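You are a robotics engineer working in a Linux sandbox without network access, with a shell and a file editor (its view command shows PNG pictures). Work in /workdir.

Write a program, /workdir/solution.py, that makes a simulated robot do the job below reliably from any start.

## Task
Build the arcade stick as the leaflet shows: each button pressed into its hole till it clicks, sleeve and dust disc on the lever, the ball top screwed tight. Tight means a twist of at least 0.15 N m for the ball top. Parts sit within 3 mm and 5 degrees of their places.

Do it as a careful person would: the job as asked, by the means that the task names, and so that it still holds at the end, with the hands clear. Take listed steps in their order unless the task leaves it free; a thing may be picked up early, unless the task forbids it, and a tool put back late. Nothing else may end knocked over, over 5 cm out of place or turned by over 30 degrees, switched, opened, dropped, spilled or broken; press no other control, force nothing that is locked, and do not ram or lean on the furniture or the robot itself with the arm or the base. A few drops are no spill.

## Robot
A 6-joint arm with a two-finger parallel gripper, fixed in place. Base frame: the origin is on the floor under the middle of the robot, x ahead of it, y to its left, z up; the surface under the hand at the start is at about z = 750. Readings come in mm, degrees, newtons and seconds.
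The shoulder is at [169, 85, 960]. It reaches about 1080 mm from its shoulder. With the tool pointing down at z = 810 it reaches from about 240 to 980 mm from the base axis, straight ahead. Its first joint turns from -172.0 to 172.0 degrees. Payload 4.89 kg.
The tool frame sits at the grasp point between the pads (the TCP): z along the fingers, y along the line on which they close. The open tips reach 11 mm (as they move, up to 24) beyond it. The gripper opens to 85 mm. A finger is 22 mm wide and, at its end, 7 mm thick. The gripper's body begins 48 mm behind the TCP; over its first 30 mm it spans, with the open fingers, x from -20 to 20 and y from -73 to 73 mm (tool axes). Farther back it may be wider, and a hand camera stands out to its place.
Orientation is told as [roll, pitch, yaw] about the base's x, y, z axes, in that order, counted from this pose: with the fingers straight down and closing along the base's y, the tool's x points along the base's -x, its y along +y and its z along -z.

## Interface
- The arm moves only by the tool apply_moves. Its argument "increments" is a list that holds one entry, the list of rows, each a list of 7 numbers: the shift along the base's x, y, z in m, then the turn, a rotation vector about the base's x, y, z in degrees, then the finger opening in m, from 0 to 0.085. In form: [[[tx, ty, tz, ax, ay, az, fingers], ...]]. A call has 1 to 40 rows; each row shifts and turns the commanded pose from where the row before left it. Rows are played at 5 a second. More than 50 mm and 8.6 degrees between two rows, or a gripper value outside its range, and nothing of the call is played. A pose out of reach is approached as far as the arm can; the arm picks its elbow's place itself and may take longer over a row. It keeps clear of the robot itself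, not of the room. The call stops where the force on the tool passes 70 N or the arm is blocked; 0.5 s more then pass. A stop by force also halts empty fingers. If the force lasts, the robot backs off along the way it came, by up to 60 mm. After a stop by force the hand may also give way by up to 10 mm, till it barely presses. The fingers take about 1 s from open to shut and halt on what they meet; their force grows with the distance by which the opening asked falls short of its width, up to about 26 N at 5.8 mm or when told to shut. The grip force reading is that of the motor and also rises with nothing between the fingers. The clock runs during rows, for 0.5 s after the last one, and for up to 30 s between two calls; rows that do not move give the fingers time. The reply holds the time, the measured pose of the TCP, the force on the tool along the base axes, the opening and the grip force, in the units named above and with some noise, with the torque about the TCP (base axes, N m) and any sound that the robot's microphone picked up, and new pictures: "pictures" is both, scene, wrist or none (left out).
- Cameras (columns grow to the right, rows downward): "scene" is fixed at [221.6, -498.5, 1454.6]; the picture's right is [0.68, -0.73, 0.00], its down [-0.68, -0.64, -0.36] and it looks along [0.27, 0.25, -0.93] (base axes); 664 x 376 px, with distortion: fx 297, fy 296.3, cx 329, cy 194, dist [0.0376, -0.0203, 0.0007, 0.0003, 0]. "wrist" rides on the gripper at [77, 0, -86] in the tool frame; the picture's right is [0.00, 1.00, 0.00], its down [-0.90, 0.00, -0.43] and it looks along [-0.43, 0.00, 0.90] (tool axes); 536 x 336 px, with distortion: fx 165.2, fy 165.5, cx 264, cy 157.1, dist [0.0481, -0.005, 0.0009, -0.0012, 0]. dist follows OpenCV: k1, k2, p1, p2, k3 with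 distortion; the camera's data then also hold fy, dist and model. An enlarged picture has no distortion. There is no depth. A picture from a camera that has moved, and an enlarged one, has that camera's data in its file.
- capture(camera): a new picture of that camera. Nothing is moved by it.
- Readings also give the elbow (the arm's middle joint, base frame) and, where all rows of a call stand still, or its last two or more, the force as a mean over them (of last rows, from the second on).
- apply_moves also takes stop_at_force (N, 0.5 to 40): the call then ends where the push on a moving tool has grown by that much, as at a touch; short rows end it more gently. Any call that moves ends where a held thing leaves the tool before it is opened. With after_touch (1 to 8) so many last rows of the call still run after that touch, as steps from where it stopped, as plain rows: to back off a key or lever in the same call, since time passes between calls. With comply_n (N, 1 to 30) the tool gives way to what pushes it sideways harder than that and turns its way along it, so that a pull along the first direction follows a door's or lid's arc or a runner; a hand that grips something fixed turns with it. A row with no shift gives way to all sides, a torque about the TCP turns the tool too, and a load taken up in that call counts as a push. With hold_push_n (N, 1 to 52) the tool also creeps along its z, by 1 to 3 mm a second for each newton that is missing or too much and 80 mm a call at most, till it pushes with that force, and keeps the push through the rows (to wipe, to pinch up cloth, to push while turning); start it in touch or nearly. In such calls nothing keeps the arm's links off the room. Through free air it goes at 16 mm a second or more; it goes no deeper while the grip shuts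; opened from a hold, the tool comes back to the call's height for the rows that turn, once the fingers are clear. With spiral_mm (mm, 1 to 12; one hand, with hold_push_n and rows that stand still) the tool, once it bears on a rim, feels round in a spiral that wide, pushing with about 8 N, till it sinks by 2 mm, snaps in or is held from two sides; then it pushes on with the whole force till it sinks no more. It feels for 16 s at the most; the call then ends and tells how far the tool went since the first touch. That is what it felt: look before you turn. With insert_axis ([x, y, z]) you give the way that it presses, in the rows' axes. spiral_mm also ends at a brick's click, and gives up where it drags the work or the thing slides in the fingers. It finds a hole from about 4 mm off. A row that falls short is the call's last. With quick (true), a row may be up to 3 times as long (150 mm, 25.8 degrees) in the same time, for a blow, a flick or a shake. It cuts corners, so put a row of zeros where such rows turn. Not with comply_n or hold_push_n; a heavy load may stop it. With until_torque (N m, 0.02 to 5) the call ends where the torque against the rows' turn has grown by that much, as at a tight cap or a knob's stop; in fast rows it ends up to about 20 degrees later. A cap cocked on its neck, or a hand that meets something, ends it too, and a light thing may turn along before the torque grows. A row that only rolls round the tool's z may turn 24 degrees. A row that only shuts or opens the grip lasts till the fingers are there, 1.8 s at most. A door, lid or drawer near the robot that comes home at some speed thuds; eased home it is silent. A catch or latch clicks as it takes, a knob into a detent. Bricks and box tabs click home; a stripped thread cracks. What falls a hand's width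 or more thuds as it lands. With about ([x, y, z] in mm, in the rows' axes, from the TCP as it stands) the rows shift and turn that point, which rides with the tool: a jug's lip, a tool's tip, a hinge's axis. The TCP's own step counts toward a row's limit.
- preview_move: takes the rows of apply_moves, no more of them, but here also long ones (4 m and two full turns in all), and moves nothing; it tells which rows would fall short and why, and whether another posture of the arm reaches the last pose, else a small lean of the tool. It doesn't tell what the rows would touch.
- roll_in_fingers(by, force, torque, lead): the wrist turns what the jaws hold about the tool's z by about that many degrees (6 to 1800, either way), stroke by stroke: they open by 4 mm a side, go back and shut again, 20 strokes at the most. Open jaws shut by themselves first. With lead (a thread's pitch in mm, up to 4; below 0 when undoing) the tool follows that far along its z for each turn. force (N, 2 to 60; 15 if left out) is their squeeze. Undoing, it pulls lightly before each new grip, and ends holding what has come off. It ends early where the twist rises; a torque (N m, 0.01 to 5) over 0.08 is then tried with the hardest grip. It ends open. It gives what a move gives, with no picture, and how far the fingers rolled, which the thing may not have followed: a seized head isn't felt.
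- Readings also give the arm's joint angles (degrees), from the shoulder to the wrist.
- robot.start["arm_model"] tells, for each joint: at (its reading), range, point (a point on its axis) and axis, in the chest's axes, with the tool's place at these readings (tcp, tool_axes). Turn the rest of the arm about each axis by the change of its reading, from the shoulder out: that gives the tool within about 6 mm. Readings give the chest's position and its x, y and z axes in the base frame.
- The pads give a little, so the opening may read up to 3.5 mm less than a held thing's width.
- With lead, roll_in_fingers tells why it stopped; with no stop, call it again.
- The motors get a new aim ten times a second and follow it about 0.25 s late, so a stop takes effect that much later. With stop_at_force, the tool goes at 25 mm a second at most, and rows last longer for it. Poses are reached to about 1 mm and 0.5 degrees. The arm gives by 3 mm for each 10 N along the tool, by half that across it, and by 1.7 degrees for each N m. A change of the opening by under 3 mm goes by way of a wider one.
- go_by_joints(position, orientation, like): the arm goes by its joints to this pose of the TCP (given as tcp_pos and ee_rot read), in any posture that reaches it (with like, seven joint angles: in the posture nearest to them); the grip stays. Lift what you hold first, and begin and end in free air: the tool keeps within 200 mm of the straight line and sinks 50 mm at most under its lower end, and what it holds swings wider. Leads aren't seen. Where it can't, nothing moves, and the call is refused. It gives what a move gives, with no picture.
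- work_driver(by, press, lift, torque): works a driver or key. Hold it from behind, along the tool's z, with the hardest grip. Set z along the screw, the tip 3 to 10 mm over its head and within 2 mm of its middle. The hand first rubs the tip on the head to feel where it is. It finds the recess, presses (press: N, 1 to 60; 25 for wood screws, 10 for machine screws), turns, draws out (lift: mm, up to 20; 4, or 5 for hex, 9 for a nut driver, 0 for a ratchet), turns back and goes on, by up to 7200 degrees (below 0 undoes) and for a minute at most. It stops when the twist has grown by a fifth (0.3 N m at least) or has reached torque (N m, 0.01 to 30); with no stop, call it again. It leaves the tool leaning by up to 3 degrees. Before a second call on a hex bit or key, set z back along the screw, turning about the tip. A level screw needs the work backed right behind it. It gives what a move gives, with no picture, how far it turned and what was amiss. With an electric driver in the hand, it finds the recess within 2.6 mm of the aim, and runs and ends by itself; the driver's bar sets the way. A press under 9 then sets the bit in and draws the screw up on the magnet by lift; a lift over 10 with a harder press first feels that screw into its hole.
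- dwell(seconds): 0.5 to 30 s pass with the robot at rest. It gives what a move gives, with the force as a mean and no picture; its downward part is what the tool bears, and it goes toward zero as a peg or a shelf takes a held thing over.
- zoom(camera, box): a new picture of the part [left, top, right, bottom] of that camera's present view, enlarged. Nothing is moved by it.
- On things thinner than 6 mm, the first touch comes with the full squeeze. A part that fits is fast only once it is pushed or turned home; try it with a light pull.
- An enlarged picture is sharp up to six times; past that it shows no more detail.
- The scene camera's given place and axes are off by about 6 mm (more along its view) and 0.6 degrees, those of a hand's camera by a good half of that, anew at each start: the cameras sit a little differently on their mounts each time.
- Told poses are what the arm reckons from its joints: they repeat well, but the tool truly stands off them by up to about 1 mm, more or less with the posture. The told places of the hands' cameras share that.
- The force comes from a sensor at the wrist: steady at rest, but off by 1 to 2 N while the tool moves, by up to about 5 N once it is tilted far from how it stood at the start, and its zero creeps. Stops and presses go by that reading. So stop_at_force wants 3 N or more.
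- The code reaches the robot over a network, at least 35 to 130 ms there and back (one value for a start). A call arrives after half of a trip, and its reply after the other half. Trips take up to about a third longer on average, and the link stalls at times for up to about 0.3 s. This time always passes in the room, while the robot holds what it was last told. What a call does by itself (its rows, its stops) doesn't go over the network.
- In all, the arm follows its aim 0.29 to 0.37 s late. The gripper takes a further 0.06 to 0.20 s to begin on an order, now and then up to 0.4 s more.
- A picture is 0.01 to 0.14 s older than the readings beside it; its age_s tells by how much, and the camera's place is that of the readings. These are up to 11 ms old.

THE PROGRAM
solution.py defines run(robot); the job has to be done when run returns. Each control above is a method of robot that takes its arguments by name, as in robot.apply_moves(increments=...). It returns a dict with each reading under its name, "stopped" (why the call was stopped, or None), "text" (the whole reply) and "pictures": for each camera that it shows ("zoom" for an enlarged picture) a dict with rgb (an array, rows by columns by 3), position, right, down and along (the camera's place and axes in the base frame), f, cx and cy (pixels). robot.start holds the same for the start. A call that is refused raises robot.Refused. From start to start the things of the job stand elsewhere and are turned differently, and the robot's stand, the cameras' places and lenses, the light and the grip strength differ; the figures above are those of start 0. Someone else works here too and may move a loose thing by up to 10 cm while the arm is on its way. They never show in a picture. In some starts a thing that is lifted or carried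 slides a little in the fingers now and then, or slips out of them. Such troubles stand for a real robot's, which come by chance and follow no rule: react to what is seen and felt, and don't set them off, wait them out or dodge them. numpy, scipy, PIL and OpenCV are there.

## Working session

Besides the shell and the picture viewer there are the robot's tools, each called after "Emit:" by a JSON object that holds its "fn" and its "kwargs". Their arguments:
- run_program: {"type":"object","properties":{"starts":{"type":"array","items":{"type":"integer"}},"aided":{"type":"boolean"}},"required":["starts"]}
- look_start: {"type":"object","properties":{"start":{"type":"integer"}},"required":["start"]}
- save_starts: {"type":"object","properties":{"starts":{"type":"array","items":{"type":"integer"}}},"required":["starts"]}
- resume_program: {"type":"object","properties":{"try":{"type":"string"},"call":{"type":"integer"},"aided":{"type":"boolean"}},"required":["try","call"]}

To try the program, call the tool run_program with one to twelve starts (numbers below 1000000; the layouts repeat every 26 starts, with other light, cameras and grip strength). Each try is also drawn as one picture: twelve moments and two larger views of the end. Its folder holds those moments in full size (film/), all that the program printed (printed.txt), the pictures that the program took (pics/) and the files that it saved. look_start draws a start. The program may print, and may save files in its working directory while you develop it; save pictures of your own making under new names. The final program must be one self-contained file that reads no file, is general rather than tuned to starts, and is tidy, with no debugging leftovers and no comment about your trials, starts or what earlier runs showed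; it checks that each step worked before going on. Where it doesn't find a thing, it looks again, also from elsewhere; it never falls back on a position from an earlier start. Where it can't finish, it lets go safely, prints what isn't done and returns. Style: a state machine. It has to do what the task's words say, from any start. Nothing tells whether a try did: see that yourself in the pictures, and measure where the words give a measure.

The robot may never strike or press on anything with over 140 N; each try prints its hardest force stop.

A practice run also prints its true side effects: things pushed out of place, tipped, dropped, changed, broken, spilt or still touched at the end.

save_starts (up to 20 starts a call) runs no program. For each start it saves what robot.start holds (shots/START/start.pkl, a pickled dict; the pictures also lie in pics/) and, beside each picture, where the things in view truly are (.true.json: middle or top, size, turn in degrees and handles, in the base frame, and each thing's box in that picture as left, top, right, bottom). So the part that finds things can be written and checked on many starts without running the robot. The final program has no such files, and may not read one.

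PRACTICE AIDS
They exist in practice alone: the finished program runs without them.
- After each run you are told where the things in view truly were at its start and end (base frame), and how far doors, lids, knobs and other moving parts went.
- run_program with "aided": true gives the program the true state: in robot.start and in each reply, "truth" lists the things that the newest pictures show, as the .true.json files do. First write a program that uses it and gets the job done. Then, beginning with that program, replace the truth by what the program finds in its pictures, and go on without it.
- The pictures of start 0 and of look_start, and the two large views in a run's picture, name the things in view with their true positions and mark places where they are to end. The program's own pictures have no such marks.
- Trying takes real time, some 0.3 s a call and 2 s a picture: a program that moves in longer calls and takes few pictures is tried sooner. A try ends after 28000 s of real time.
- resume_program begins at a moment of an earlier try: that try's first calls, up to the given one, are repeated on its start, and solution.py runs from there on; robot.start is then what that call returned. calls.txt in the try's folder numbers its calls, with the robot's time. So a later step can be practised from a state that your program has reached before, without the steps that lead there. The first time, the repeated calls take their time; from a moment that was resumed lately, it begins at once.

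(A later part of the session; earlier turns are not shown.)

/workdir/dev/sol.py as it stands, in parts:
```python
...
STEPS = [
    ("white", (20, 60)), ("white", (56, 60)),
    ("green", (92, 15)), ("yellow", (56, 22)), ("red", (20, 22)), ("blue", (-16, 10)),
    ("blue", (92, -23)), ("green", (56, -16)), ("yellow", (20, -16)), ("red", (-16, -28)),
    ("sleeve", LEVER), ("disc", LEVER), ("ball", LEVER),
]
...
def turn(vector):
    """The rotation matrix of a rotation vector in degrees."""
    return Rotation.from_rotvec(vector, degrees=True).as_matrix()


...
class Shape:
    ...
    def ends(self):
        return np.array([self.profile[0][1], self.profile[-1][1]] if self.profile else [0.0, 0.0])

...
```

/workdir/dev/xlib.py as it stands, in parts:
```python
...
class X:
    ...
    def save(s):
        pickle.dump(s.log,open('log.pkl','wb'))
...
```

Emit:
{"fn": "run_program", "kwargs": {"starts": [1000,1001,1002,1003,1004,1005,1006,1007,1008,1009,1010,1011], "aided": false}}

```text
start 1000: the program ran to its end; ended at 797 s after 368 calls; force stops 0; side effects: none; picture: runs/032_start1000/film.png
truly, at the start (base frame, mm): arcade stick case middle [501.0, 440.0, 792.0], turned 6.0 degrees; lever sleeve middle [745.0, 587.0, 762.0], turned 148.0 degrees; dust disc middle [776.0, 309.0, 764.0], turned -89.0 degrees; blue arcade button middle [692.0, 389.0, 766.0], turned -90.0 degrees; red arcade button middle [681.0, 537.0, 766.0], turned -174.0 degrees; yellow arcade button middle [747.0, 729.0, 766.0], turned -95.0 degrees; green arcade button middle [630.0, 622.0, 766.0], turned 90.0 degrees; red arcade button middle [692.0, 309.0, 766.0], turned 50.0 degrees; yellow arcade button middle [700.0, 469.0, 766.0], turned 99.0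 degrees; green arcade button middle [766.0, 446.0, 766.0], turned -19.0 degrees; blue arcade button middle [620.0, 687.0, 766.0], turned 103.0 degrees; small white button middle [561.0, 609.0, 764.0], turned 23.0 degrees; small white button middle [771.0, 641.0, 764.0], turned 16.0 degrees; ball top middle [777.0, 252.0, 772.0], turned -89.0 degrees; rubber spacer middle [575.0, -77.0, 754.0], turned -90.0 degrees; rubber spacer middle [525.0, -77.0, 754.0], turned -90.0 degrees
truly, at the end (base frame, mm): arcade stick case middle [501.0, 440.0, 792.0], turned 6.0 degrees; dust disc middle [426.0, 428.0, 801.0], turned -90.0 degrees; blue arcade button middle [484.0, 448.0, 792.0], turned -89.0 degrees; red arcade button middle [519.0, 464.0, 792.0], turned -171.0 degrees; yellow arcade button middle [523.0, 426.0, 792.0], turned 163.0 degrees; green arcade button middle [591.0, 464.0, 792.0], turned 90.0 degrees; red arcade button middle [488.0, 410.0, 792.0], turned 90.0 degrees; yellow arcade button middle [555.0, 467.0, 792.0], turned 37.0 degrees; green arcade button middle [558.0, 429.0, 792.0], turned -11.0 degrees; blue arcade button middle [595.0, 426.0, 792.0], turned 94.0 degrees; small white button middle [515.0, 501.0, 793.0], turned 20.0 degrees; small white button middle [551.0, 505.0, 793.0], turned 14.0 degrees; ball top middle [426.0, 428.0, 842.0], turned -90.0 degrees; thumb nut middle [525.0, 229.0, 756.0], turned -90.0 degrees; thumb nut middle [575.0, 229.0, 756.0], turned -90.0 degrees; round cell middle [646.0, 221.0, 764.0], turned -90.0 degrees

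start 1001: the program ran to its end; ended at 1061 s after 516 calls; force stops 0; side effects: none; picture: runs/032_start1001/film.png
truly, at the start (base frame, mm): arcade stick case middle [500.0, 620.0, 792.0], turned 70.0 degrees; lever sleeve middle [419.0, 422.0, 762.0], turned -114.0 degrees; dust disc middle [722.0, 411.0, 764.0], turned -90.0 degrees; blue arcade button middle [652.0, 452.0, 766.0], turned -86.0 degrees; yellow arcade button middle [695.0, 734.0, 766.0], turned 101.0 degrees; green arcade button middle [659.0, 569.0, 766.0], turned 21.0 degrees; red arcade button middle [659.0, 395.0, 766.0], turned 58.0 degrees; yellow arcade button middle [696.0, 507.0, 766.0], turned 79.0 degrees; green arcade button middle [729.0, 621.0, 766.0], turned -170.0 degrees; blue arcade button middle [671.0, 626.0, 766.0], turned 168.0 degrees; small white button middle [729.0, 564.0, 764.0], turned -160.0 degrees; small white button middle [536.0, 379.0, 764.0], turned -97.0 degrees; ball top middle [730.0, 309.0, 767.0], turned 3.0 degrees; thumb nut middle [475.0, 329.0, 756.0], turned -90.0 degrees; thumb nut middle [475.0, 279.0, 756.0], turned -90.0 degrees; thumb nut middle [525.0, 329.0, 756.0], turned -90.0 degrees
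truly, at the end (base frame, mm): arcade stick case middle [500.0, 619.0, 792.0], turned 70.0 degrees; dust disc middle [478.0, 546.0, 801.0], turned -90.0 degrees; blue arcade button middle [553.0, 698.0, 792.0], turned -109.0 degrees; red arcade button middle [521.0, 595.0, 792.0], turned -124.0 degrees; yellow arcade button middle [522.0, 633.0, 792.0], turned 82.0 degrees; green arcade button middle [517.0, 711.0, 792.0], turned 17.0 degrees; red arcade button middle [486.0, 645.0, 792.0], turned 57.0 degrees; yellow arcade button middle [498.0, 679.0, 792.0], turned 75.0 degrees; green arcade button middle [534.0, 667.0, 792.0], turned -156.0 degrees; blue arcade button middle [485.0, 608.0, 792.0], turned -159.0 degrees; small white button middle [462.0, 692.0, 793.0], turned -142.0 degrees; small white button middle [450.0, 658.0, 793.0], turned -95.0 degrees; ball top middle [478.0, 546.0, 842.0], turned 32.0 degrees; arcade stick leaflet middle [883.0, 593.0, 883.0], turned -92.0 degrees; thumb nut middle [525.0, 329.0, 756.0], turned -90.0 degrees; lever parts holder middle [722.0, 400.0, 757.0], turned -90.0 degrees

start 1002: the program ran to its end; ended at 921 s after 436 calls; force stops 0; side effects: none; picture: runs/032_start1002/film.png
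truly, at the start (base frame, mm): arcade stick case middle [588.0, 107.0, 792.0], turned -86.0 degrees; dust disc middle [823.0, 12.0, 764.0], turned -88.0 degrees; blue arcade button middle [736.0, 57.0, 766.0], turned -90.0 degrees; red arcade button middle [752.0, 292.0, 766.0], turned -28.0 degrees; yellow arcade button middle [815.0, 174.0, 766.0], turned -171.0 degrees; green arcade button middle [833.0, 370.0, 766.0], turned 147.0 degrees; red arcade button middle [751.0, 1.0, 766.0], turned 117.0 degrees; yellow arcade button middle [711.0, 212.0, 766.0], turned 84.0 degrees; green arcade button middle [650.0, 333.0, 766.0], turned 88.0 degrees; blue arcade button middle [842.0, 240.0, 766.0], turned 127.0 degrees; small white button middle [663.0, 269.0, 764.0], turned -79.0 degrees; small white button middle [742.0, 106.0, 764.0], turned -111.0 degrees; ball top middle [853.0, -99.0, 766.0], turned -26.0 degrees
truly, at the end (base frame, mm): arcade stick case middle [588.0, 107.0, 792.0], turned -86.0 degrees; dust disc middle [578.0, 182.0, 801.0], turned -86.0 degrees; blue arcade button middle [597.0, 124.0, 792.0], turned -133.0 degrees; red arcade button middle [612.0, 89.0, 792.0], turned 8.0 degrees; yellow arcade button middle [574.0, 86.0, 792.0], turned -175.0 degrees; green arcade button middle [577.0, 50.0, 792.0], turned 44.0 degrees; red arcade button middle [559.0, 121.0, 792.0], turned 102.0 degrees; yellow arcade button middle [614.0, 53.0, 792.0], turned 123.0 degrees; green arcade button middle [610.0, 16.0, 792.0], turned 35.0 degrees; blue arcade button middle [572.0, 13.0, 792.0], turned 125.0 degrees; small white button middle [650.0, 92.0, 793.0], turned -82.0 degrees; small white button middle [652.0, 56.0, 793.0], turned -84.0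 degrees; ball top middle [578.0, 182.0, 842.0], turned -5.0 degrees; thumb nut middle [625.0, -71.0, 756.0], turned -90.0 degrees; thumb nut middle [575.0, -71.0, 756.0], turned -90.0 degrees; round cell middle [696.0, -79.0, 764.0], turned -90.0 degrees

start 1003: the program ran to its end; ended at 903 s after 414 calls; force stops 0; side effects: none; picture: runs/032_start1003/film.png
truly, at the start (base frame, mm): arcade stick case middle [617.0, 41.0, 792.0], turned -5.0 degrees; lever sleeve middle [826.0, -98.0, 762.0], turned 127.0 degrees; dust disc middle [885.0, -24.0, 764.0], turned -95.0 degrees; blue arcade button middle [824.0, 298.0, 766.0], turned -162.0 degrees; red arcade button middle [765.0, 303.0, 766.0], turned 143.0 degrees; yellow arcade button middle [829.0, 388.0, 766.0], turned -1.0 degrees; green arcade button middle [883.0, 304.0, 766.0], turned -170.0 degrees; red arcade button middle [811.0, 134.0, 766.0], turned -65.0 degrees; yellow arcade button middle [695.0, 238.0, 766.0], turned 87.0 degrees; green arcade button middle [853.0, 239.0, 766.0], turned 105.0 degrees; blue arcade button middle [669.0, 179.0, 766.0], turned 157.0 degrees; small white button middle [864.0, 138.0, 764.0], turned -174.0 degrees; small white button middle [811.0, 62.0, 764.0], turned -10.0 degrees; ball top middle [796.0, -2.0, 767.0], turned -4.0 degrees; thumb nut middle [625.0, -121.0, 756.0], turned -90.0 degrees; thumb nut middle [675.0, -121.0, 756.0], turned -90.0 degrees
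truly, at the end (base frame, mm): arcade stick case middle [617.0, 41.0, 792.0], turned -5.0 degrees; lever sleeve middle [540.0, 43.0, 812.0], turned 130.0 degrees; dust disc middle [540.0, 43.0, 801.0], turned -93.0 degrees; blue arcade button middle [602.0, 52.0, 792.0], turned -163.0 degrees; red arcade button middle [598.0, 14.0, 792.0], turned 176.0 degrees; yellow arcade button middle [635.0, 23.0, 792.0], turned 4.0 degrees; green arcade button middle [671.0, 20.0, 792.0], turned -141.0 degrees; red arcade button middle [638.0, 61.0, 792.0], turned -68.0 degrees; yellow arcade button middle [674.0, 58.0, 792.0], turned 26.0 degrees; green arcade button middle [710.0, 48.0, 792.0], turned 108.0 degrees; blue arcade button middle [706.0, 11.0, 792.0], turned -141.0 degrees; small white button middle [641.0, 99.0, 793.0], turned -176.0 degrees; small white button middle [677.0, 96.0, 793.0], turned -7.0 degrees; ball top middle [541.0, 43.0, 842.0], turned -23.0 degrees; thumb nut middle [625.0, -121.0, 756.0], turned -90.0 degrees; thumb nut middle [675.0, -121.0, 756.0], turned -90.0 degrees

start 1004: the program ran to its end; ended at 852 s after 398 calls; force stops 0; side effects: none; picture: runs/032_start1004/film.png
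truly, at the start (base frame, mm): arcade stick case middle [529.0, 365.0, 792.0], turned -93.0 degrees; lever sleeve middle [677.0, 586.0, 762.0], turned -99.0 degrees; dust disc middle [732.0, 246.0, 764.0], turned -81.0 degrees; blue arcade button middle [657.0, 494.0, 766.0], turned -96.0 degrees; red arcade button middle [737.0, 470.0, 766.0], turned 148.0 degrees; yellow arcade button middle [388.0, 466.0, 766.0], turned 133.0 degrees; green arcade button middle [551.0, 598.0, 766.0], turned -156.0 degrees; red arcade button middle [659.0, 245.0, 766.0], turned 58.0 degrees; yellow arcade button middle [691.0, 339.0, 766.0], turned 7.0 degrees; green arcade button middle [727.0, 645.0, 766.0], turned -102.0 degrees; blue arcade button middle [623.0, 561.0, 766.0], turned 12.0 degrees; small white button middle [666.0, 411.0, 764.0], turned -5.0 degrees; small white button middle [733.0, 414.0, 764.0], turned 170.0 degrees; ball top middle [740.0, 190.0, 772.0], turned -81.0 degrees; thumb nut middle [475.0, 179.0, 756.0], turned -90.0 degrees; thumb nut middle [525.0, 179.0, 756.0], turned -90.0 degrees
truly, at the end (base frame, mm): arcade stick case middle [528.0, 365.0, 792.0], turned -93.0 degrees; dust disc middle [529.0, 441.0, 801.0], turned -82.0 degrees; blue arcade button middle [539.0, 380.0, 792.0], turned -47.0 degrees; red arcade button middle [501.0, 382.0, 792.0], turned 106.0 degrees; yellow arcade button middle [511.0, 346.0, 792.0], turned 79.0 degrees; green arcade button middle [538.0, 272.0, 792.0], turned 178.0 degrees; red arcade button middle [549.0, 343.0, 792.0], turned 57.0 degrees; yellow arcade button middle [547.0, 307.0, 792.0], turned 27.0 degrees; green arcade button middle [509.0, 310.0, 792.0], turned -124.0 degrees; blue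 arcade button middle [500.0, 274.0, 792.0], turned -6.0 degrees; small white button middle [587.0, 341.0, 793.0], turned -2.0 degrees; small white button middle [585.0, 305.0, 793.0], turned -160.0 degrees; ball top middle [529.0, 441.0, 842.0], turned -90.0 degrees; thumb nut middle [525.0, 179.0, 756.0], turned -90.0 degrees; round cell middle [596.0, 171.0, 764.0], turned -90.0 degrees; round cell middle [634.0, 171.0, 764.0], turned 90.0 degrees

start 1005: the program ran to its end; ended at 885 s after 424 calls; force stops 0; side effects: none; picture: runs/032_start1005/film.png
truly, at the start (base frame, mm): arcade stick case middle [495.0, 408.0, 792.0], turned -96.0 degrees; lever sleeve middle [645.0, 475.0, 762.0], turned -154.0 degrees; dust disc middle [723.0, 317.0, 764.0], turned -86.0 degrees; blue arcade button middle [653.0, 352.0, 766.0], turned -85.0 degrees; red arcade button middle [628.0, 536.0, 766.0], turned 19.0 degrees; yellow arcade button middle [722.0, 585.0, 766.0], turned -16.0 degrees; green arcade button middle [460.0, 609.0, 766.0], turned -86.0 degrees; red arcade button middle [648.0, 294.0, 766.0], turned 62.0 degrees; yellow arcade button middle [620.0, 416.0, 766.0], turned 96.0 degrees; green arcade button middle [653.0, 608.0, 766.0], turned 167.0 degrees; blue arcade button middle [691.0, 412.0, 766.0], turned 0.0 degrees; small white button middle [642.0, 735.0, 764.0], turned 58.0 degrees; small white button middle [716.0, 463.0, 764.0], turned -96.0 degrees; ball top middle [744.0, 528.0, 767.0], turned 144.0 degrees; speed knob middle [615.0, -27.0, 757.0], turned -90.0 degrees; fume fan base middle [502.0, 50.0, 787.0], turned -90.0 degrees
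truly, at the end (base frame, mm): arcade stick case middle [495.0, 408.0, 792.0], turned -96.0 degrees; lever sleeve middle [498.0, 484.0, 812.0], turned -155.0 degrees; dust disc middle [498.0, 484.0, 801.0], turned -63.0 degrees; blue arcade button middle [463.0, 319.0, 792.0], turned -86.0 degrees; red arcade button middle [515.0, 386.0, 792.0], turned 26.0 degrees; yellow arcade button middle [477.0, 390.0, 792.0], turned 10.0 degrees; green arcade button middle [474.0, 354.0, 792.0], turned 101.0 degrees; red arcade button middle [469.0, 427.0, 792.0], turned 46.0 degrees; yellow arcade button middle [511.0, 350.0, 792.0], turned 104.0 degrees; green arcade button middle [501.0, 315.0, 792.0], turned 170.0 degrees; blue arcade button middle [506.0, 423.0, 792.0], turned 61.0 degrees; small white button middle [549.0, 347.0, 793.0], turned 46.0 degrees; small white button middle [553.0, 382.0, 793.0], turned -95.0 degrees; ball top middle [498.0, 484.0, 842.0], turned 123.0 degrees; thumb nut middle [525.0, 229.0, 756.0], turned -90.0 degrees; thumb nut middle [475.0, 229.0, 756.0], turned -90.0 degrees

start 1006: the program ran to its end; ended at 807 s after 369 calls; force stops 0; side effects: none; picture: runs/032_start1006/film.png
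truly, at the start (base frame, mm): arcade stick case middle [327.0, -534.0, 792.0], turned -83.0 degrees; lever sleeve middle [337.0, -796.0, 762.0], turned -132.0 degrees; dust disc middle [240.0, -791.0, 764.0], turned 179.0 degrees; blue arcade button middle [357.0, -722.0, 766.0], turned 23.0 degrees; red arcade button middle [645.0, -770.0, 766.0], turned -145.0 degrees; yellow arcade button middle [633.0, -612.0, 766.0], turned 23.0 degrees; green arcade button middle [522.0, -554.0, 766.0], turned 101.0 degrees; red arcade button middle [255.0, -721.0, 766.0], turned -14.0 degrees; yellow arcade button middle [548.0, -682.0, 766.0], turned 76.0 degrees; green arcade button middle [470.0, -739.0, 766.0], turned 103.0 degrees; blue arcade button middle [414.0, -732.0, 766.0], turned 76.0 degrees; small white button middle [465.0, -632.0, 764.0], turned 91.0 degrees; small white button middle [457.0, -563.0, 764.0], turned 56.0 degrees; ball top middle [183.0, -790.0, 772.0], turned 179.0 degrees; thumb nut middle [129.0, -525.0, 756.0], turned 180.0 degrees; thumb nut middle [179.0, -525.0, 756.0], turned 180.0 degrees
truly, at the end (base frame, mm): arcade stick case middle [327.0, -534.0, 792.0], turned -83.0 degrees; dust disc middle [314.0, -460.0, 801.0], turned 179.0 degrees; blue arcade button middle [335.0, -517.0, 792.0], turned 23.0 degrees; red arcade button middle [297.0, -522.0, 792.0], turned -135.0 degrees; yellow arcade button middle [313.0, -556.0, 792.0], turned -4.0 degrees; green arcade button middle [353.0, -624.0, 792.0], turned 99.0 degrees; red arcade button middle [351.0, -552.0, 792.0], turned 24.0 degrees; yellow arcade button middle [355.0, -587.0, 792.0], turned -26.0 degrees; green arcade button middle [318.0, -592.0, 792.0], turned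 46.0 degrees; blue arcade button middle [315.0, -628.0, 792.0], turned 136.0 degrees; small white button middle [389.0, -547.0, 793.0], turned 92.0 degrees; small white button middle [393.0, -583.0, 793.0], turned 36.0 degrees; ball top middle [314.0, -459.0, 842.0], turned 146.0 degrees; thumb nut middle [179.0, -575.0, 756.0], turned 180.0 degrees; thumb nut middle [179.0, -525.0, 756.0], turned 180.0 degrees; round cell middle [171.0, -646.0, 764.0], turned -180.0 degrees

start 1007: the program ran to its end; ended at 1262 s after 539 calls; force stops 0; side effects: none; picture: runs/032_start1007/film.png
truly, at the start (base frame, mm): arcade stick case middle [422.0, 293.0, 792.0], turned 22.0 degrees; lever sleeve middle [725.0, 337.0, 762.0], turned 112.0 degrees; dust disc middle [722.0, 211.0, 764.0], turned -90.0 degrees; blue arcade button middle [658.0, 259.0, 766.0], turned -80.0 degrees; red arcade button middle [632.0, 386.0, 766.0], turned 40.0 degrees; yellow arcade button middle [613.0, 577.0, 766.0], turned 179.0 degrees; green arcade button middle [729.0, 523.0, 766.0], turned 121.0 degrees; red arcade button middle [643.0, 199.0, 766.0], turned 35.0 degrees; yellow arcade button middle [608.0, 312.0, 766.0], turned 96.0 degrees; green arcade button middle [619.0, 449.0, 766.0], turned 166.0 degrees; blue arcade button middle [676.0, 645.0, 766.0], turned 6.0 degrees; small white button middle [692.0, 443.0, 764.0], turned -84.0 degrees; small white button middle [678.0, 307.0, 764.0], turned -85.0 degrees; ball top middle [708.0, 100.0, 766.0], turned 86.0 degrees
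truly, at the end (base frame, mm): arcade stick case middle [422.0, 293.0, 792.0], turned 22.0 degrees; lever sleeve middle [353.0, 261.0, 812.0], turned 116.0 degrees; dust disc middle [353.0, 261.0, 801.0], turned -81.0 degrees; blue arcade button middle [403.0, 296.0, 792.0], turned -68.0 degrees; red arcade button middle [418.0, 261.0, 792.0], turned 92.0 degrees; yellow arcade button middle [447.0, 285.0, 792.0], turned 170.0 degrees; green arcade button middle [480.0, 299.0, 792.0], turned 150.0 degrees; red arcade button middle [432.0, 321.0, 792.0], turned 33.0 degrees; yellow arcade button middle [466.0, 334.0, 792.0], turned 56.0 degrees; green arcade button middle [502.0, 341.0, 792.0], turned 164.0 degrees; blue arcade button middle [516.0, 306.0, 792.0], turned 15.0 degrees; small white button middle [418.0, 356.0, 793.0], turned -88.0 degrees; small white button middle [452.0, 369.0, 793.0], turned -86.0 degrees; ball top middle [353.0, 261.0, 842.0], turned -78.0 degrees; thumb nut middle [475.0, 129.0, 756.0], turned -90.0 degrees; thumb nut middle [525.0, 129.0, 756.0], turned -90.0 degrees

start 1008: the program ran to its end; ended at 971 s after 470 calls; force stops 0; side effects: none; picture: runs/032_start1008/film.png
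truly, at the start (base frame, mm): arcade stick case middle [533.0, -346.0, 792.0], turned 52.0 degrees; lever sleeve middle [612.0, -462.0, 762.0], turned -176.0 degrees; dust disc middle [672.0, -583.0, 764.0], turned -134.0 degrees; blue arcade button middle [642.0, -430.0, 766.0], turned -126.0 degrees; red arcade button middle [799.0, -297.0, 766.0], turned 125.0 degrees; yellow arcade button middle [848.0, -242.0, 766.0], turned 38.0 degrees; green arcade button middle [682.0, -475.0, 766.0], turned -129.0 degrees; red arcade button middle [610.0, -532.0, 766.0], turned 14.0 degrees; yellow arcade button middle [625.0, -188.0, 766.0], turned -30.0 degrees; green arcade button middle [834.0, -338.0, 766.0], turned 129.0 degrees; blue arcade button middle [739.0, -393.0, 766.0], turned 130.0 degrees; small white button middle [881.0, -314.0, 764.0], turned 31.0 degrees; small white button middle [770.0, -481.0, 764.0], turned 104.0 degrees; ball top middle [590.0, -657.0, 766.0], turned 149.0 degrees; thumb nut middle [427.0, -457.0, 756.0], turned -135.0 degrees; thumb nut middle [462.0, -492.0, 756.0], turned -135.0 degrees
truly, at the end (base frame, mm): arcade stick case middle [533.0, -346.0, 792.0], turned 52.0 degrees; lever sleeve middle [489.0, -409.0, 812.0], turned -174.0 degrees; dust disc middle [489.0, -409.0, 801.0], turned -133.0 degrees; blue arcade button middle [515.0, -353.0, 792.0], turned -167.0 degrees; red arcade button middle [545.0, -376.0, 792.0], turned 76.0 degrees; yellow arcade button middle [558.0, -340.0, 792.0], turned -4.0 degrees; green arcade button middle [578.0, -264.0, 792.0], turned -129.0 degrees; red arcade button middle [528.0, -317.0, 792.0], turned 12.0 degrees; yellow arcade button middle [550.0, -288.0, 792.0], turned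 -51.0 degrees; green arcade button middle [580.0, -312.0, 792.0], turned -122.0 degrees; blue arcade button middle [608.0, -288.0, 792.0], turned 131.0 degrees; small white button middle [520.0, -265.0, 793.0], turned 62.0 degrees; small white button middle [498.0, -293.0, 793.0], turned 104.0 degrees; ball top middle [490.0, -408.0, 842.0], turned 101.0 degrees; thumb nut middle [462.0, -492.0, 756.0], turned -135.0 degrees; thumb nut middle [427.0, -457.0, 756.0], turned -135.0 degrees

start 1009: the program ran to its end; ended at 804 s after 385 calls; force stops 0; side effects: none; picture: runs/032_start1009/film.png
truly, at the start (base frame, mm): arcade stick case middle [575.0, 216.0, 792.0], turned -89.0 degrees; lever sleeve middle [829.0, 221.0, 762.0], turned 138.0 degrees; dust disc middle [821.0, 95.0, 764.0], turned -88.0 degrees; blue arcade button middle [693.0, 137.0, 766.0], turned -99.0 degrees; red arcade button middle [571.0, 399.0, 766.0], turned -175.0 degrees; yellow arcade button middle [682.0, 501.0, 766.0], turned -64.0 degrees; green arcade button middle [779.0, 452.0, 766.0], turned -107.0 degrees; red arcade button middle [750.0, 170.0, 766.0], turned 77.0 degrees; yellow arcade button middle [822.0, 323.0, 766.0], turned -58.0 degrees; green arcade button middle [780.0, 383.0, 766.0], turned -95.0 degrees; blue arcade button middle [711.0, 246.0, 766.0], turned 171.0 degrees; small white button middle [732.0, 363.0, 764.0], turned -5.0 degrees; small white button middle [738.0, 316.0, 764.0], turned -86.0 degrees; ball top middle [829.0, 23.0, 772.0], turned -15.0 degrees; thumb nut middle [575.0, 29.0, 756.0], turned -90.0 degrees; thumb nut middle [625.0, 29.0, 756.0], turned -90.0 degrees
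truly, at the end (base frame, mm): arcade stick case middle [575.0, 216.0, 792.0], turned -89.0 degrees; dust disc middle [570.0, 292.0, 801.0], turned -88.0 degrees; blue arcade button middle [555.0, 123.0, 792.0], turned -99.0 degrees; red arcade button middle [547.0, 231.0, 792.0], turned 62.0 degrees; yellow arcade button middle [560.0, 196.0, 792.0], turned -101.0 degrees; green arcade button middle [561.0, 160.0, 792.0], turned 175.0 degrees; red arcade button middle [598.0, 196.0, 792.0], turned 72.0 degrees; yellow arcade button middle [599.0, 160.0, 792.0], turned -25.0 degrees; green arcade button middle [593.0, 124.0, 792.0], turned -95.0 degrees; blue arcade button middle [585.0, 232.0, 792.0], turned 109.0 degrees; small white button middle [637.0, 161.0, 793.0], turned 45.0 degrees; small white button middle [636.0, 197.0, 793.0], turned -84.0 degrees; ball top middle [569.0, 292.0, 842.0], turned 16.0 degrees; thumb nut middle [625.0, 29.0, 756.0], turned -90.0 degrees; thumb nut middle [575.0, 29.0, 756.0], turned -90.0 degrees; round cell middle [696.0, 21.0, 764.0], turned -90.0 degrees

start 1010: the program ran to its end; ended at 819 s after 388 calls; force stops 0; side effects: none; picture: runs/032_start1010/film.png
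truly, at the start (base frame, mm): arcade stick case middle [395.0, 453.0, 792.0], turned 87.0 degrees; lever sleeve middle [648.0, 616.0, 762.0], turned 124.0 degrees; dust disc middle [730.0, 309.0, 764.0], turned -90.0 degrees; blue arcade button middle [729.0, 517.0, 766.0], turned -154.0 degrees; red arcade button middle [605.0, 510.0, 766.0], turned -13.0 degrees; yellow arcade button middle [579.0, 573.0, 766.0], turned 78.0 degrees; green arcade button middle [743.0, 452.0, 766.0], turned 79.0 degrees; red arcade button middle [633.0, 328.0, 766.0], turned 162.0 degrees; yellow arcade button middle [608.0, 440.0, 766.0], turned 84.0 degrees; green arcade button middle [538.0, 679.0, 766.0], turned -168.0 degrees; blue arcade button middle [465.0, 621.0, 766.0], turned 163.0 degrees; small white button middle [690.0, 620.0, 764.0], turned 101.0 degrees; small white button middle [673.0, 440.0, 764.0], turned 8.0 degrees; ball top middle [729.0, 252.0, 772.0], turned -90.0 degrees; thumb nut middle [475.0, 229.0, 756.0], turned -90.0 degrees; thumb nut middle [525.0, 229.0, 756.0], turned -90.0 degrees
truly, at the end (base frame, mm): arcade stick case middle [395.0, 453.0, 792.0], turned 87.0 degrees; dust disc middle [395.0, 376.0, 801.0], turned -92.0 degrees; blue arcade button middle [423.0, 543.0, 792.0], turned -156.0 degrees; red arcade button middle [422.0, 435.0, 792.0], turned -86.0 degrees; yellow arcade button middle [376.0, 510.0, 792.0], turned 92.0 degrees; green arcade button middle [385.0, 545.0, 792.0], turned 74.0 degrees; red arcade button middle [374.0, 474.0, 792.0], turned 92.0 degrees; yellow arcade button middle [412.0, 472.0, 792.0], turned 83.0 degrees; green arcade button middle [414.0, 508.0, 792.0], turned 149.0 degrees; blue arcade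 button middle [384.0, 437.0, 792.0], turned -176.0 degrees; small white button middle [338.0, 512.0, 793.0], turned 124.0 degrees; small white button middle [336.0, 476.0, 793.0], turned 5.0 degrees; ball top middle [395.0, 376.0, 842.0], turned -93.0 degrees; thumb nut middle [475.0, 229.0, 756.0], turned -90.0 degrees; thumb nut middle [525.0, 229.0, 756.0], turned -90.0 degrees; thumb nut middle [475.0, 179.0, 756.0], turned -90.0 degrees

start 1011: the program ran to its end; ended at 774 s after 386 calls; force stops 0; side effects: none; picture: runs/032_start1011/film.png
truly, at the start (base frame, mm): arcade stick case middle [526.0, 464.0, 792.0], turned -85.0 degrees; lever sleeve middle [735.0, 419.0, 767.0], turned -97.0 degrees; dust disc middle [730.0, 376.0, 764.0], turned -97.0 degrees; blue arcade button middle [650.0, 411.0, 766.0], turned -91.0 degrees; red arcade button middle [523.0, 666.0, 766.0], turned 130.0 degrees; yellow arcade button middle [738.0, 644.0, 766.0], turned 91.0 degrees; green arcade button middle [584.0, 637.0, 766.0], turned -102.0 degrees; red arcade button middle [659.0, 357.0, 766.0], turned 54.0 degrees; yellow arcade button middle [692.0, 497.0, 766.0], turned 102.0 degrees; green arcade button middle [748.0, 470.0, 766.0], turned 12.0 degrees; blue arcade button middle [583.0, 716.0, 766.0], turned -69.0 degrees; small white button middle [713.0, 738.0, 764.0], turned -62.0 degrees; small white button middle [652.0, 667.0, 764.0], turned -17.0 degrees; ball top middle [723.0, 320.0, 772.0], turned -97.0 degrees; fan guard middle [615.0, 173.0, 765.0], turned -90.0 degrees; thumb nut middle [525.0, 229.0, 756.0], turned -90.0 degrees
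truly, at the end (base frame, mm): arcade stick case middle [526.0, 464.0, 792.0], turned -85.0 degrees; dust disc middle [515.0, 540.0, 801.0], turned -99.0 degrees; blue arcade button middle [534.0, 481.0, 792.0], turned -19.0 degrees; red arcade button middle [496.0, 478.0, 792.0], turned -2.0 degrees; yellow arcade button middle [512.0, 443.0, 792.0], turned 101.0 degrees; green arcade button middle [549.0, 374.0, 792.0], turned -102.0 degrees; red arcade button middle [549.0, 446.0, 792.0], turned 55.0 degrees; yellow arcade button middle [553.0, 410.0, 792.0], turned 118.0 degrees; green arcade button middle [515.0, 407.0, 792.0], turned -40.0 degrees; blue arcade button middle [511.0, 370.0, 792.0], turned -128.0 degrees; small white button middle [591.0, 414.0, 793.0], turned -60.0 degrees; small white button middle [587.0, 449.0, 793.0], turned -17.0 degrees; ball top middle [515.0, 539.0, 842.0], turned -96.0 degrees; thumb nut middle [525.0, 279.0, 756.0], turned -90.0 degrees; round cell middle [596.0, 271.0, 764.0], turned -90.0 degrees; lever parts holder middle [729.0, 365.0, 757.0], turned -97.0 degrees
```

```bash
cd /workdir && cmp solution.py dev/sol.py && echo same; ls runs/032_start1000; for d in runs/032_*; do echo "$d printed: $(wc -c < $d/printed.txt)"; done; head -c 1500 runs/032_start1000/calls.txt; echo ...; tail -n 14 runs/032_start1000/calls.txt | cut -c1-330
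```

```text
same
calls.txt
film
film.png
pics
printed.txt
solution.py
runs/032_start1000 printed: 0
runs/032_start1001 printed: 0
runs/032_start1002 printed: 0
runs/032_start1003 printed: 0
runs/032_start1004 printed: 0
runs/032_start1005 printed: 0
runs/032_start1006 printed: 0
runs/032_start1007 printed: 0
runs/032_start1008 printed: 0
runs/032_start1009 printed: 0
runs/032_start1010 printed: 0
runs/032_start1011 printed: 0
1 0.1 s capture
2 7.7 s apply_moves
3 7.8 s zoom
4 9.8 s apply_moves
5 9.9 s zoom
6 11.4 s apply_moves
7 11.5 s zoom
8 14.9 s apply_moves
9 15.0 s zoom
10 19.5 s apply_moves
11 19.6 s zoom
12 23.2 s apply_moves
13 23.3 s zoom
14 26.0 s apply_moves
15 26.1 s zoom
16 30.6 s apply_moves
17 30.8 s zoom
18 33.3 s apply_moves
19 33.4 s zoom
20 37.3 s apply_moves
21 37.4 s zoom
22 41.6 s apply_moves
23 41.7 s zoom
24 45.5 s apply_moves
25 45.6 s zoom
26 46.8 s apply_moves
27 50.5 s apply_moves
28 51.9 s apply_moves
29 52.0 s zoom
30 52.1 s zoom
31 56.7 s apply_moves
32 56.8 s zoom
33 56.9 s zoom
34 59.8 s apply_moves
35 62.6 s apply_moves
36 64.0 s apply_moves
37 64.0 s zoom
38 64.2 s zoom
39 68.4 s apply_moves
40 68.6 s zoom
41 68.7 s zoom
42 73.9 s apply_moves
43 75.2 s apply_moves
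44 78.5 s apply_moves
45 78.6 s zoom
46 80.4 s apply_moves
47 81.7 s apply_moves
48 84.3 s apply_moves
49 85.9 s apply_moves
50 88.5 s apply_moves
51 91.2 s apply_moves
52 91.3 s zoom
53 91.5 s zoom
54 94.8 s apply_moves
55 96.2 s apply_moves
56 97.5 s apply_moves
57 98.9 s apply_moves
58 100.3 s apply_moves
59 101.7 s apply_moves
60 103.0 s apply_moves
61 104.4 s apply_moves
62 105.8 s apply_moves
63 109.0 s apply_moves
64 110.8 s apply_moves
65 112.2 s apply_moves
66 113.6 s apply_moves
67 117.9 s apply_moves
68 119.8 s apply_moves
69 122.3 s apply_moves
70 124.4 s apply_moves
71 127.6 s apply_moves
72 127.7 s zoom
73 129.5 s apply_moves
74 132.3 s apply_moves
75 133.7 s apply_moves
76 136.2 s apply_m...
355 657.0 s zoom
356 657.1 s zoom
357 658.9 s apply_moves
358 661.2 s apply_moves
359 717.9 s roll_in_fingers
360 774.3 s roll_in_fingers
361 788.0 s roll_in_fingers
362 789.7 s apply_moves
363 791.6 s apply_moves
364 793.0 s apply_moves
365 793.1 s zoom
366 793.2 s zoom
367 796.8 s apply_moves
368 796.9 s zoom
```

View /workdir/runs/032_start1007/film.png

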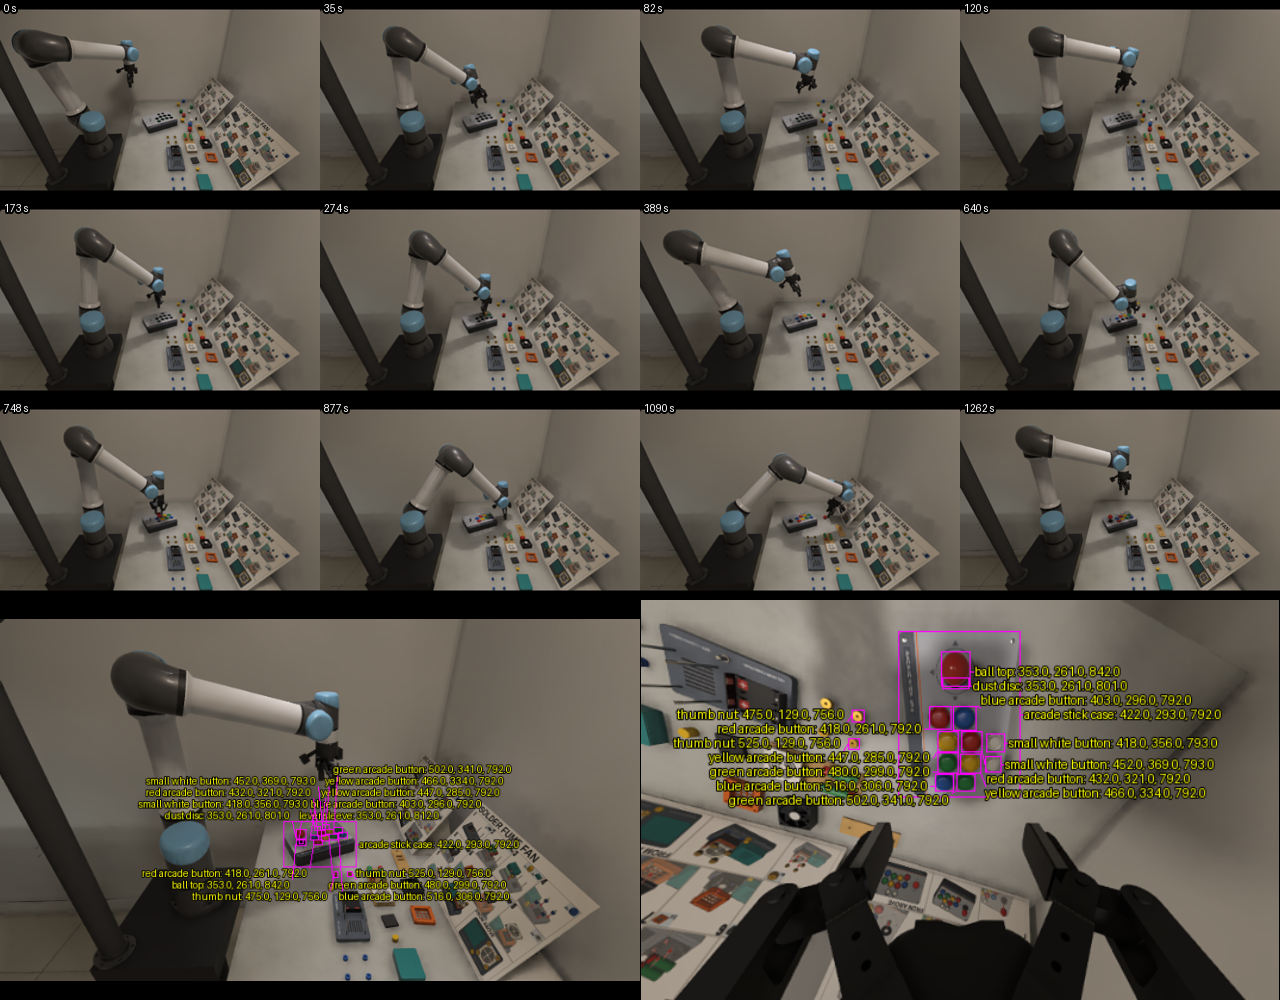

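```bash
cd /workdir && cat > dev/endcheck.py <<'E'
"""usage: endcheck.py FILE ; lines: start | case x y yaw | kind x y z; ..."""
import sys, numpy as np
sys.path.insert(0,'/workdir/dev'); import sol
K=dict(w='white',r='red',y='yellow',g='green',b='blue',s='sleeve',d='disc',B='ball')
Z=dict(white=793,red=792,yellow=792,green=792,blue=792,sleeve=812,disc=801,ball=842)
for line in open(sys.argv[1]):
    s,c,ps=line.split('|'); x,y,yaw=map(float,c.split())
    ps=[p.split() for p in ps.split(';')]
    best=None
    for dy in np.arange(-.5,.51,.1):
        R=sol.turn(sol.UP*(yaw+dy))[:2,:2]; worst=0; used=set(); dz=0
        for k,a,b,z in ps:
            l=(np.array([float(a)-x,float(b)-y]))@R
            d,i=min((np.linalg.norm(l-np.array(p)),i) for i,(kk,p) in enumerate(sol.STEPS) if kk==K[k])
            used.add(i); worst=max(worst,d); dz=max(dz,abs(float(z)-Z[K[k]]))
        if best is None or worst<best[0]: best=(worst,dz,sorted(set(range(13))-used))
    print(s,'worst xy %.1f  dz %.0f  not listed'%best[:2],[sol.STEPS[i][0] for i in best[2]])
E
cat > /tmp/e032.txt <<'E'
1000|501 440 6|d 426 428 801;b 484 448 792;r 519 464 792;y 523 426 792;g 591 464 792;r 488 410 792;y 555 467 792;g 558 429 792;b 595 426 792;w 515 501 793;w 551 505 793;B 426 428 842
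1001|500 619 70|d 478 546 801;b 553 698 792;r 521 595 792;y 522 633 792;g 517 711 792;r 486 645 792;y 498 679 792;g 534 667 792;b 485 608 792;w 462 692 793;w 450 658 793;B 478 546 842
1002|588 107 -86|d 578 182 801;b 597 124 792;r 612 89 792;y 574 86 792;g 577 50 792;r 559 121 792;y 614 53 792;g 610 16 792;b 572 13 792;w 650 92 793;w 652 56 793;B 578 182 842
1003|617 41 -5|s 540 43 812;d 540 43 801;b 602 52 792;r 598 14 792;y 635 23 792;g 671 20 792;r 638 61 792;y 674 58 792;g 710 48 792;b 706 11 792;w 641 99 793;w 677 96 793;B 541 43 842
1004|528 365 -93|d 529 441 801;b 539 380 792;r 501 382 792;y 511 346 792;g 538 272 792;r 549 343 792;y 547 307 792;g 509 310 792;b 500 274 792;w 587 341 793;w 585 305 793;B 529 441 842
1005|495 408 -96|s 498 484 812;d 498 484 801;b 463 319 792;r 515 386 792;y 477 390 792;g 474 354 792;r 469 427 792;y 511 350 792;g 501 315 792;b 506 423 792;w 549 347 793;w 553 382 793;B 498 484 842
1006|327 -534 -83|d 314 -460 801;b 335 -517 792;r 297 -522 792;y 313 -556 792;g 353 -624 792;r 351 -552 792;y 355 -587 792;g 318 -592 792;b 315 -628 792;w 389 -547 793;w 393 -583 793;B 314 -459 842
1007|422 293 22|s 353 261 812;d 353 261 801;b 403 296 792;r 418 261 792;y 447 285 792;g 480 299 792;r 432 321 792;y 466 334 792;g 502 341 792;b 516 306 792;w 418 356 793;w 452 369 793;B 353 261 842
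1008|533 -346 52|s 489 -409 812;d 489 -409 801;b 515 -353 792;r 545 -376 792;y 558 -340 792;g 578 -264 792;r 528 -317 792;y 550 -288 792;g 580 -312 792;b 608 -288 792;w 520 -265 793;w 498 -293 793;B 490 -408 842
1009|575 216 -89|d 570 292 801;b 555 123 792;r 547 231 792;y 560 196 792;g 561 160 792;r 598 196 792;y 599 160 792;g 593 124 792;b 585 232 792;w 637 161 793;w 636 197 793;B 569 292 842
1010|395 453 87|d 395 376 801;b 423 543 792;r 422 435 792;y 376 510 792;g 385 545 792;r 374 474 792;y 412 472 792;g 414 508 792;b 384 437 792;w 338 512 793;w 336 476 793;B 395 376 842
1011|526 464 -85|d 515 540 801;b 534 481 792;r 496 478 792;y 512 443 792;g 549 374 792;r 549 446 792;y 553 410 792;g 515 407 792;b 511 370 792;w 591 414 793;w 587 449 793;B 515 539 842
E
python3 dev/endcheck.py /tmp/e032.txt
ls runs/032_start1007/pics | head -4; ls runs/032_start1007/pics | wc -l
python3 - <<'E'
import glob,re
for d in sorted(glob.glob('/workdir/runs/032_*')):
    L=[l.split() for l in open(d+'/calls.txt')]
    s=''.join(dict(zoom='z',capture='C',apply_moves='.',roll_in_fingers='R').get(l[3],'?') for l in L)
    print(d[-4:], re.sub(r'\.+',lambda m:str(len(m.group())),s))
E
```

```text
1000 worst xy 0.7  dz 0  not listed ['sleeve']
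1001 worst xy 0.7  dz 0  not listed ['sleeve']
1002 worst xy 0.7  dz 0  not listed ['sleeve']
1003 worst xy 0.9  dz 0  not listed []
1004 worst xy 0.9  dz 0  not listed ['sleeve']
1005 worst xy 0.6  dz 0  not listed []
1006 worst xy 1.0  dz 0  not listed ['sleeve']
1007 worst xy 0.7  dz 0  not listed []
1008 worst xy 0.7  dz 0  not listed []
1009 worst xy 0.9  dz 0  not listed ['sleeve']
1010 worst xy 0.9  dz 0  not listed ['sleeve']
1011 worst xy 0.9  dz 0  not listed ['sleeve']
000_scene.json
000_scene.png
000_wrist.json
000_wrist.png
274
1000 C1z1z1z1z1z1z1z1z1z1z1z1z3zz1zz3zz1zz3z6zz18z5zz13z6zz12z6zz17z6zz17z6zz15z5zz18z10zz16z11zz21z7zz18z5zz6zz2z5zz5zz3z1z8zz2RRR3zz1z
1001 C1z1z1z1z1z1z1z1z1z1z1z1z3zz1zz3zz1zz2zz1zz2zz1zz2zz1zz3z6zz15z4zz1z3z15zz19z6zz7zz8zz2z5zz17z12zz18z8zz11z6zz18z12zz18z7zz13z15zz18z7zz13zz3z5zz13zz3z16z4z4z15z4z4z4z4z4z4z5zz4RRR3zz1z
1002 C1z1z1z1z1z1z1z1z1z1z1z1z3zz1zz2zz1zz3zz1zz3z5zz10z6zz16z7zz13z9zz18z6zz10z8zz10z5zz18z8zz18z5zz12z6zz10z13zz10zz3z6zz6zz3z1z15z4z4z4z17z4z4z4z4z4z4z6zz4RRR3zz1z
1003 C1z1z1z1z1z1z1z1z1z1z1z1z3zz1zz3zz1zz3zz1zz3z5zz17z5zz12z2zz1z3z5zz16z10zz10z7zz10z10zz9z6zz18z12zz16z5zz13z8zz17z5zz13zz3z5zz7zz2z13z4z4z4z4z4z4z5zz4RRR3zz1z
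1004 C1z1z1z1z1z1z1z1z1z1z1z1z3zz1zz2zz1zz2zz1zz3z6zz15z13zz18z7zz12z7zz15z6zz18z6zz18z13zz18z7zz15z9zz15z9zz17z8zz11zz2z5zz5zz3z1z5zz10RRR3zz1z
1005 C1z1z1z1z1z1z1z1z1z1z1z1z3zz1zz2zz1zz2zz1zz2zz1zz2zz3z5zz18z13zz21z5zz16z5zz17z5zz12z8zz18z5zz11z7zz13z7zz10z7zz16z5zz5zz3z7zz6zz3z14z4z4z4z4z4z4z7zz10RRR3zz1z
1006 C1z1z1z1z1z1z1z1z1z1z1z1z3zz1zz3zz1zz3zz1zz3z10zz11z7zz12z7zz9z2zz1z3z7zz10z6zz10z5zz10z6zz14z7zz11z8zz18z10zz21z6zz13zz3z5zz8zz3z1z5zz10RRR3zz1z
1007 C1z1z1z1z1z1z1z1z1z1z1z1z3zz1zz3zz1zz3zz1zz3zz1zz2zz1zz2zz1zz4zz1zz3z8zz9z8zz11z5zz10z6zz18z8zz12z6zz12zzz1zz1zz1z1zzz1zz1zz1zz1z2zz1zzz1zz1zz1z2zzz1z2z8zz21z7zz11z7zz10z6zz18z6zz10zz2z6zz8zz9z7zz7zz3z1z15z4z4z14z4z4z4z4z4z4z5zz10RRR3zz1z
1008 C1z1z1z1z1z1z1z1z1z1z1z1z2zz1zz2zz1zz3zz1zz3z5zz18z9zz16z5zz10z7zz10z13zz13z8zz18z5zz13z2zz1z4z11zz21z8zz10z7zz18z5zz5zz2z7zz13zz3z1z15z4z4z4z22z4z4z4z4z4z4z5zz5RRR3zz1z
1009 C1z1z1z1z1z1z1z1z1z1z1z1z3zz1zz2zz1zz3zz1zz3z5zz18z6zz13z6zz14z11zz10z7zz15z10zz18z5zz18z12zz10z8zz14z7zz18z5zz12zz2z8zz13zz3z1z7zz4RRR3zz1z
1010 C1z1z1z1z1z1z1z1z1z1z1z1z2zz1zz2zz1zz2zz1zz2zz1zz2zz1zz3z6zz12z13zz19z8zz18z5zz18z6zz14z7zz13z6zz18z7zz17z5zz9z6zz16z5zz9zz2z6zz5zz3z1z7zz10RRR3zz1z
1011 C1z1z1z1z1z1z1z1z1z1z1z1z3zz1zz2zz1zz3z6zz18z6zz19z8zz10z7zz18z8zz9z6zz1zz9z9zz13z8zz21z7zz21z7zz21z1z9zz7zz2z6zz5zz3z1z10zz10RRR3zz1z
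```

```bash
cd /workdir && cat > dev/sheet2.py <<'E'
import sys,glob,os
from PIL import Image, ImageDraw
def zooms(d):
    L=[l.split() for l in open(d+'/calls.txt')]
    calls=[(int(l[0]),float(l[1])) for l in L if l[3]=='zoom']
    files=sorted(glob.glob(d+'/pics/*zoom*.png'))
    assert len(calls)==len(files),(len(calls),len(files))
    return list(zip(calls,files))
def sheet(items,out,cols=6,w=250):
    h=int(w*336/536); rows=(len(items)+cols-1)//cols
    S=Image.new('RGB',(cols*w,rows*h))
    for i,(t,f) in enumerate(items):
        im=Image.open(f).convert('RGB').resize((w,h)); ImageDraw.Draw(im).text((3,2),t,fill=(255,255,0)); S.paste(im,((i%cols)*w,(i//cols)*h))
    S.save(out)
E
python3 - <<'E'
import sys,glob; sys.path.insert(0,'/workdir/dev')
from sheet2 import *
sheet([(d[-4:],zooms(d)[-2][1]) for d in sorted(glob.glob('/workdir/runs/032_*'))],'/tmp/ends.png',4,330)
z=zooms('/workdir/runs/032_start1007')
i0=12+28+15
it=[('1007 #%d %.0fs'%c,f) for c,f in z[i0:i0+6]+z[i0+30:i0+36]]
z=zooms('/workdir/runs/032_start1001')
i0=12+20+3
it+=[('1001 #%d %.0fs'%c,f) for c,f in z[i0:i0+18]]
sheet(it,'/tmp/ev.png',6,250)
E
```

```text
(no output)
```

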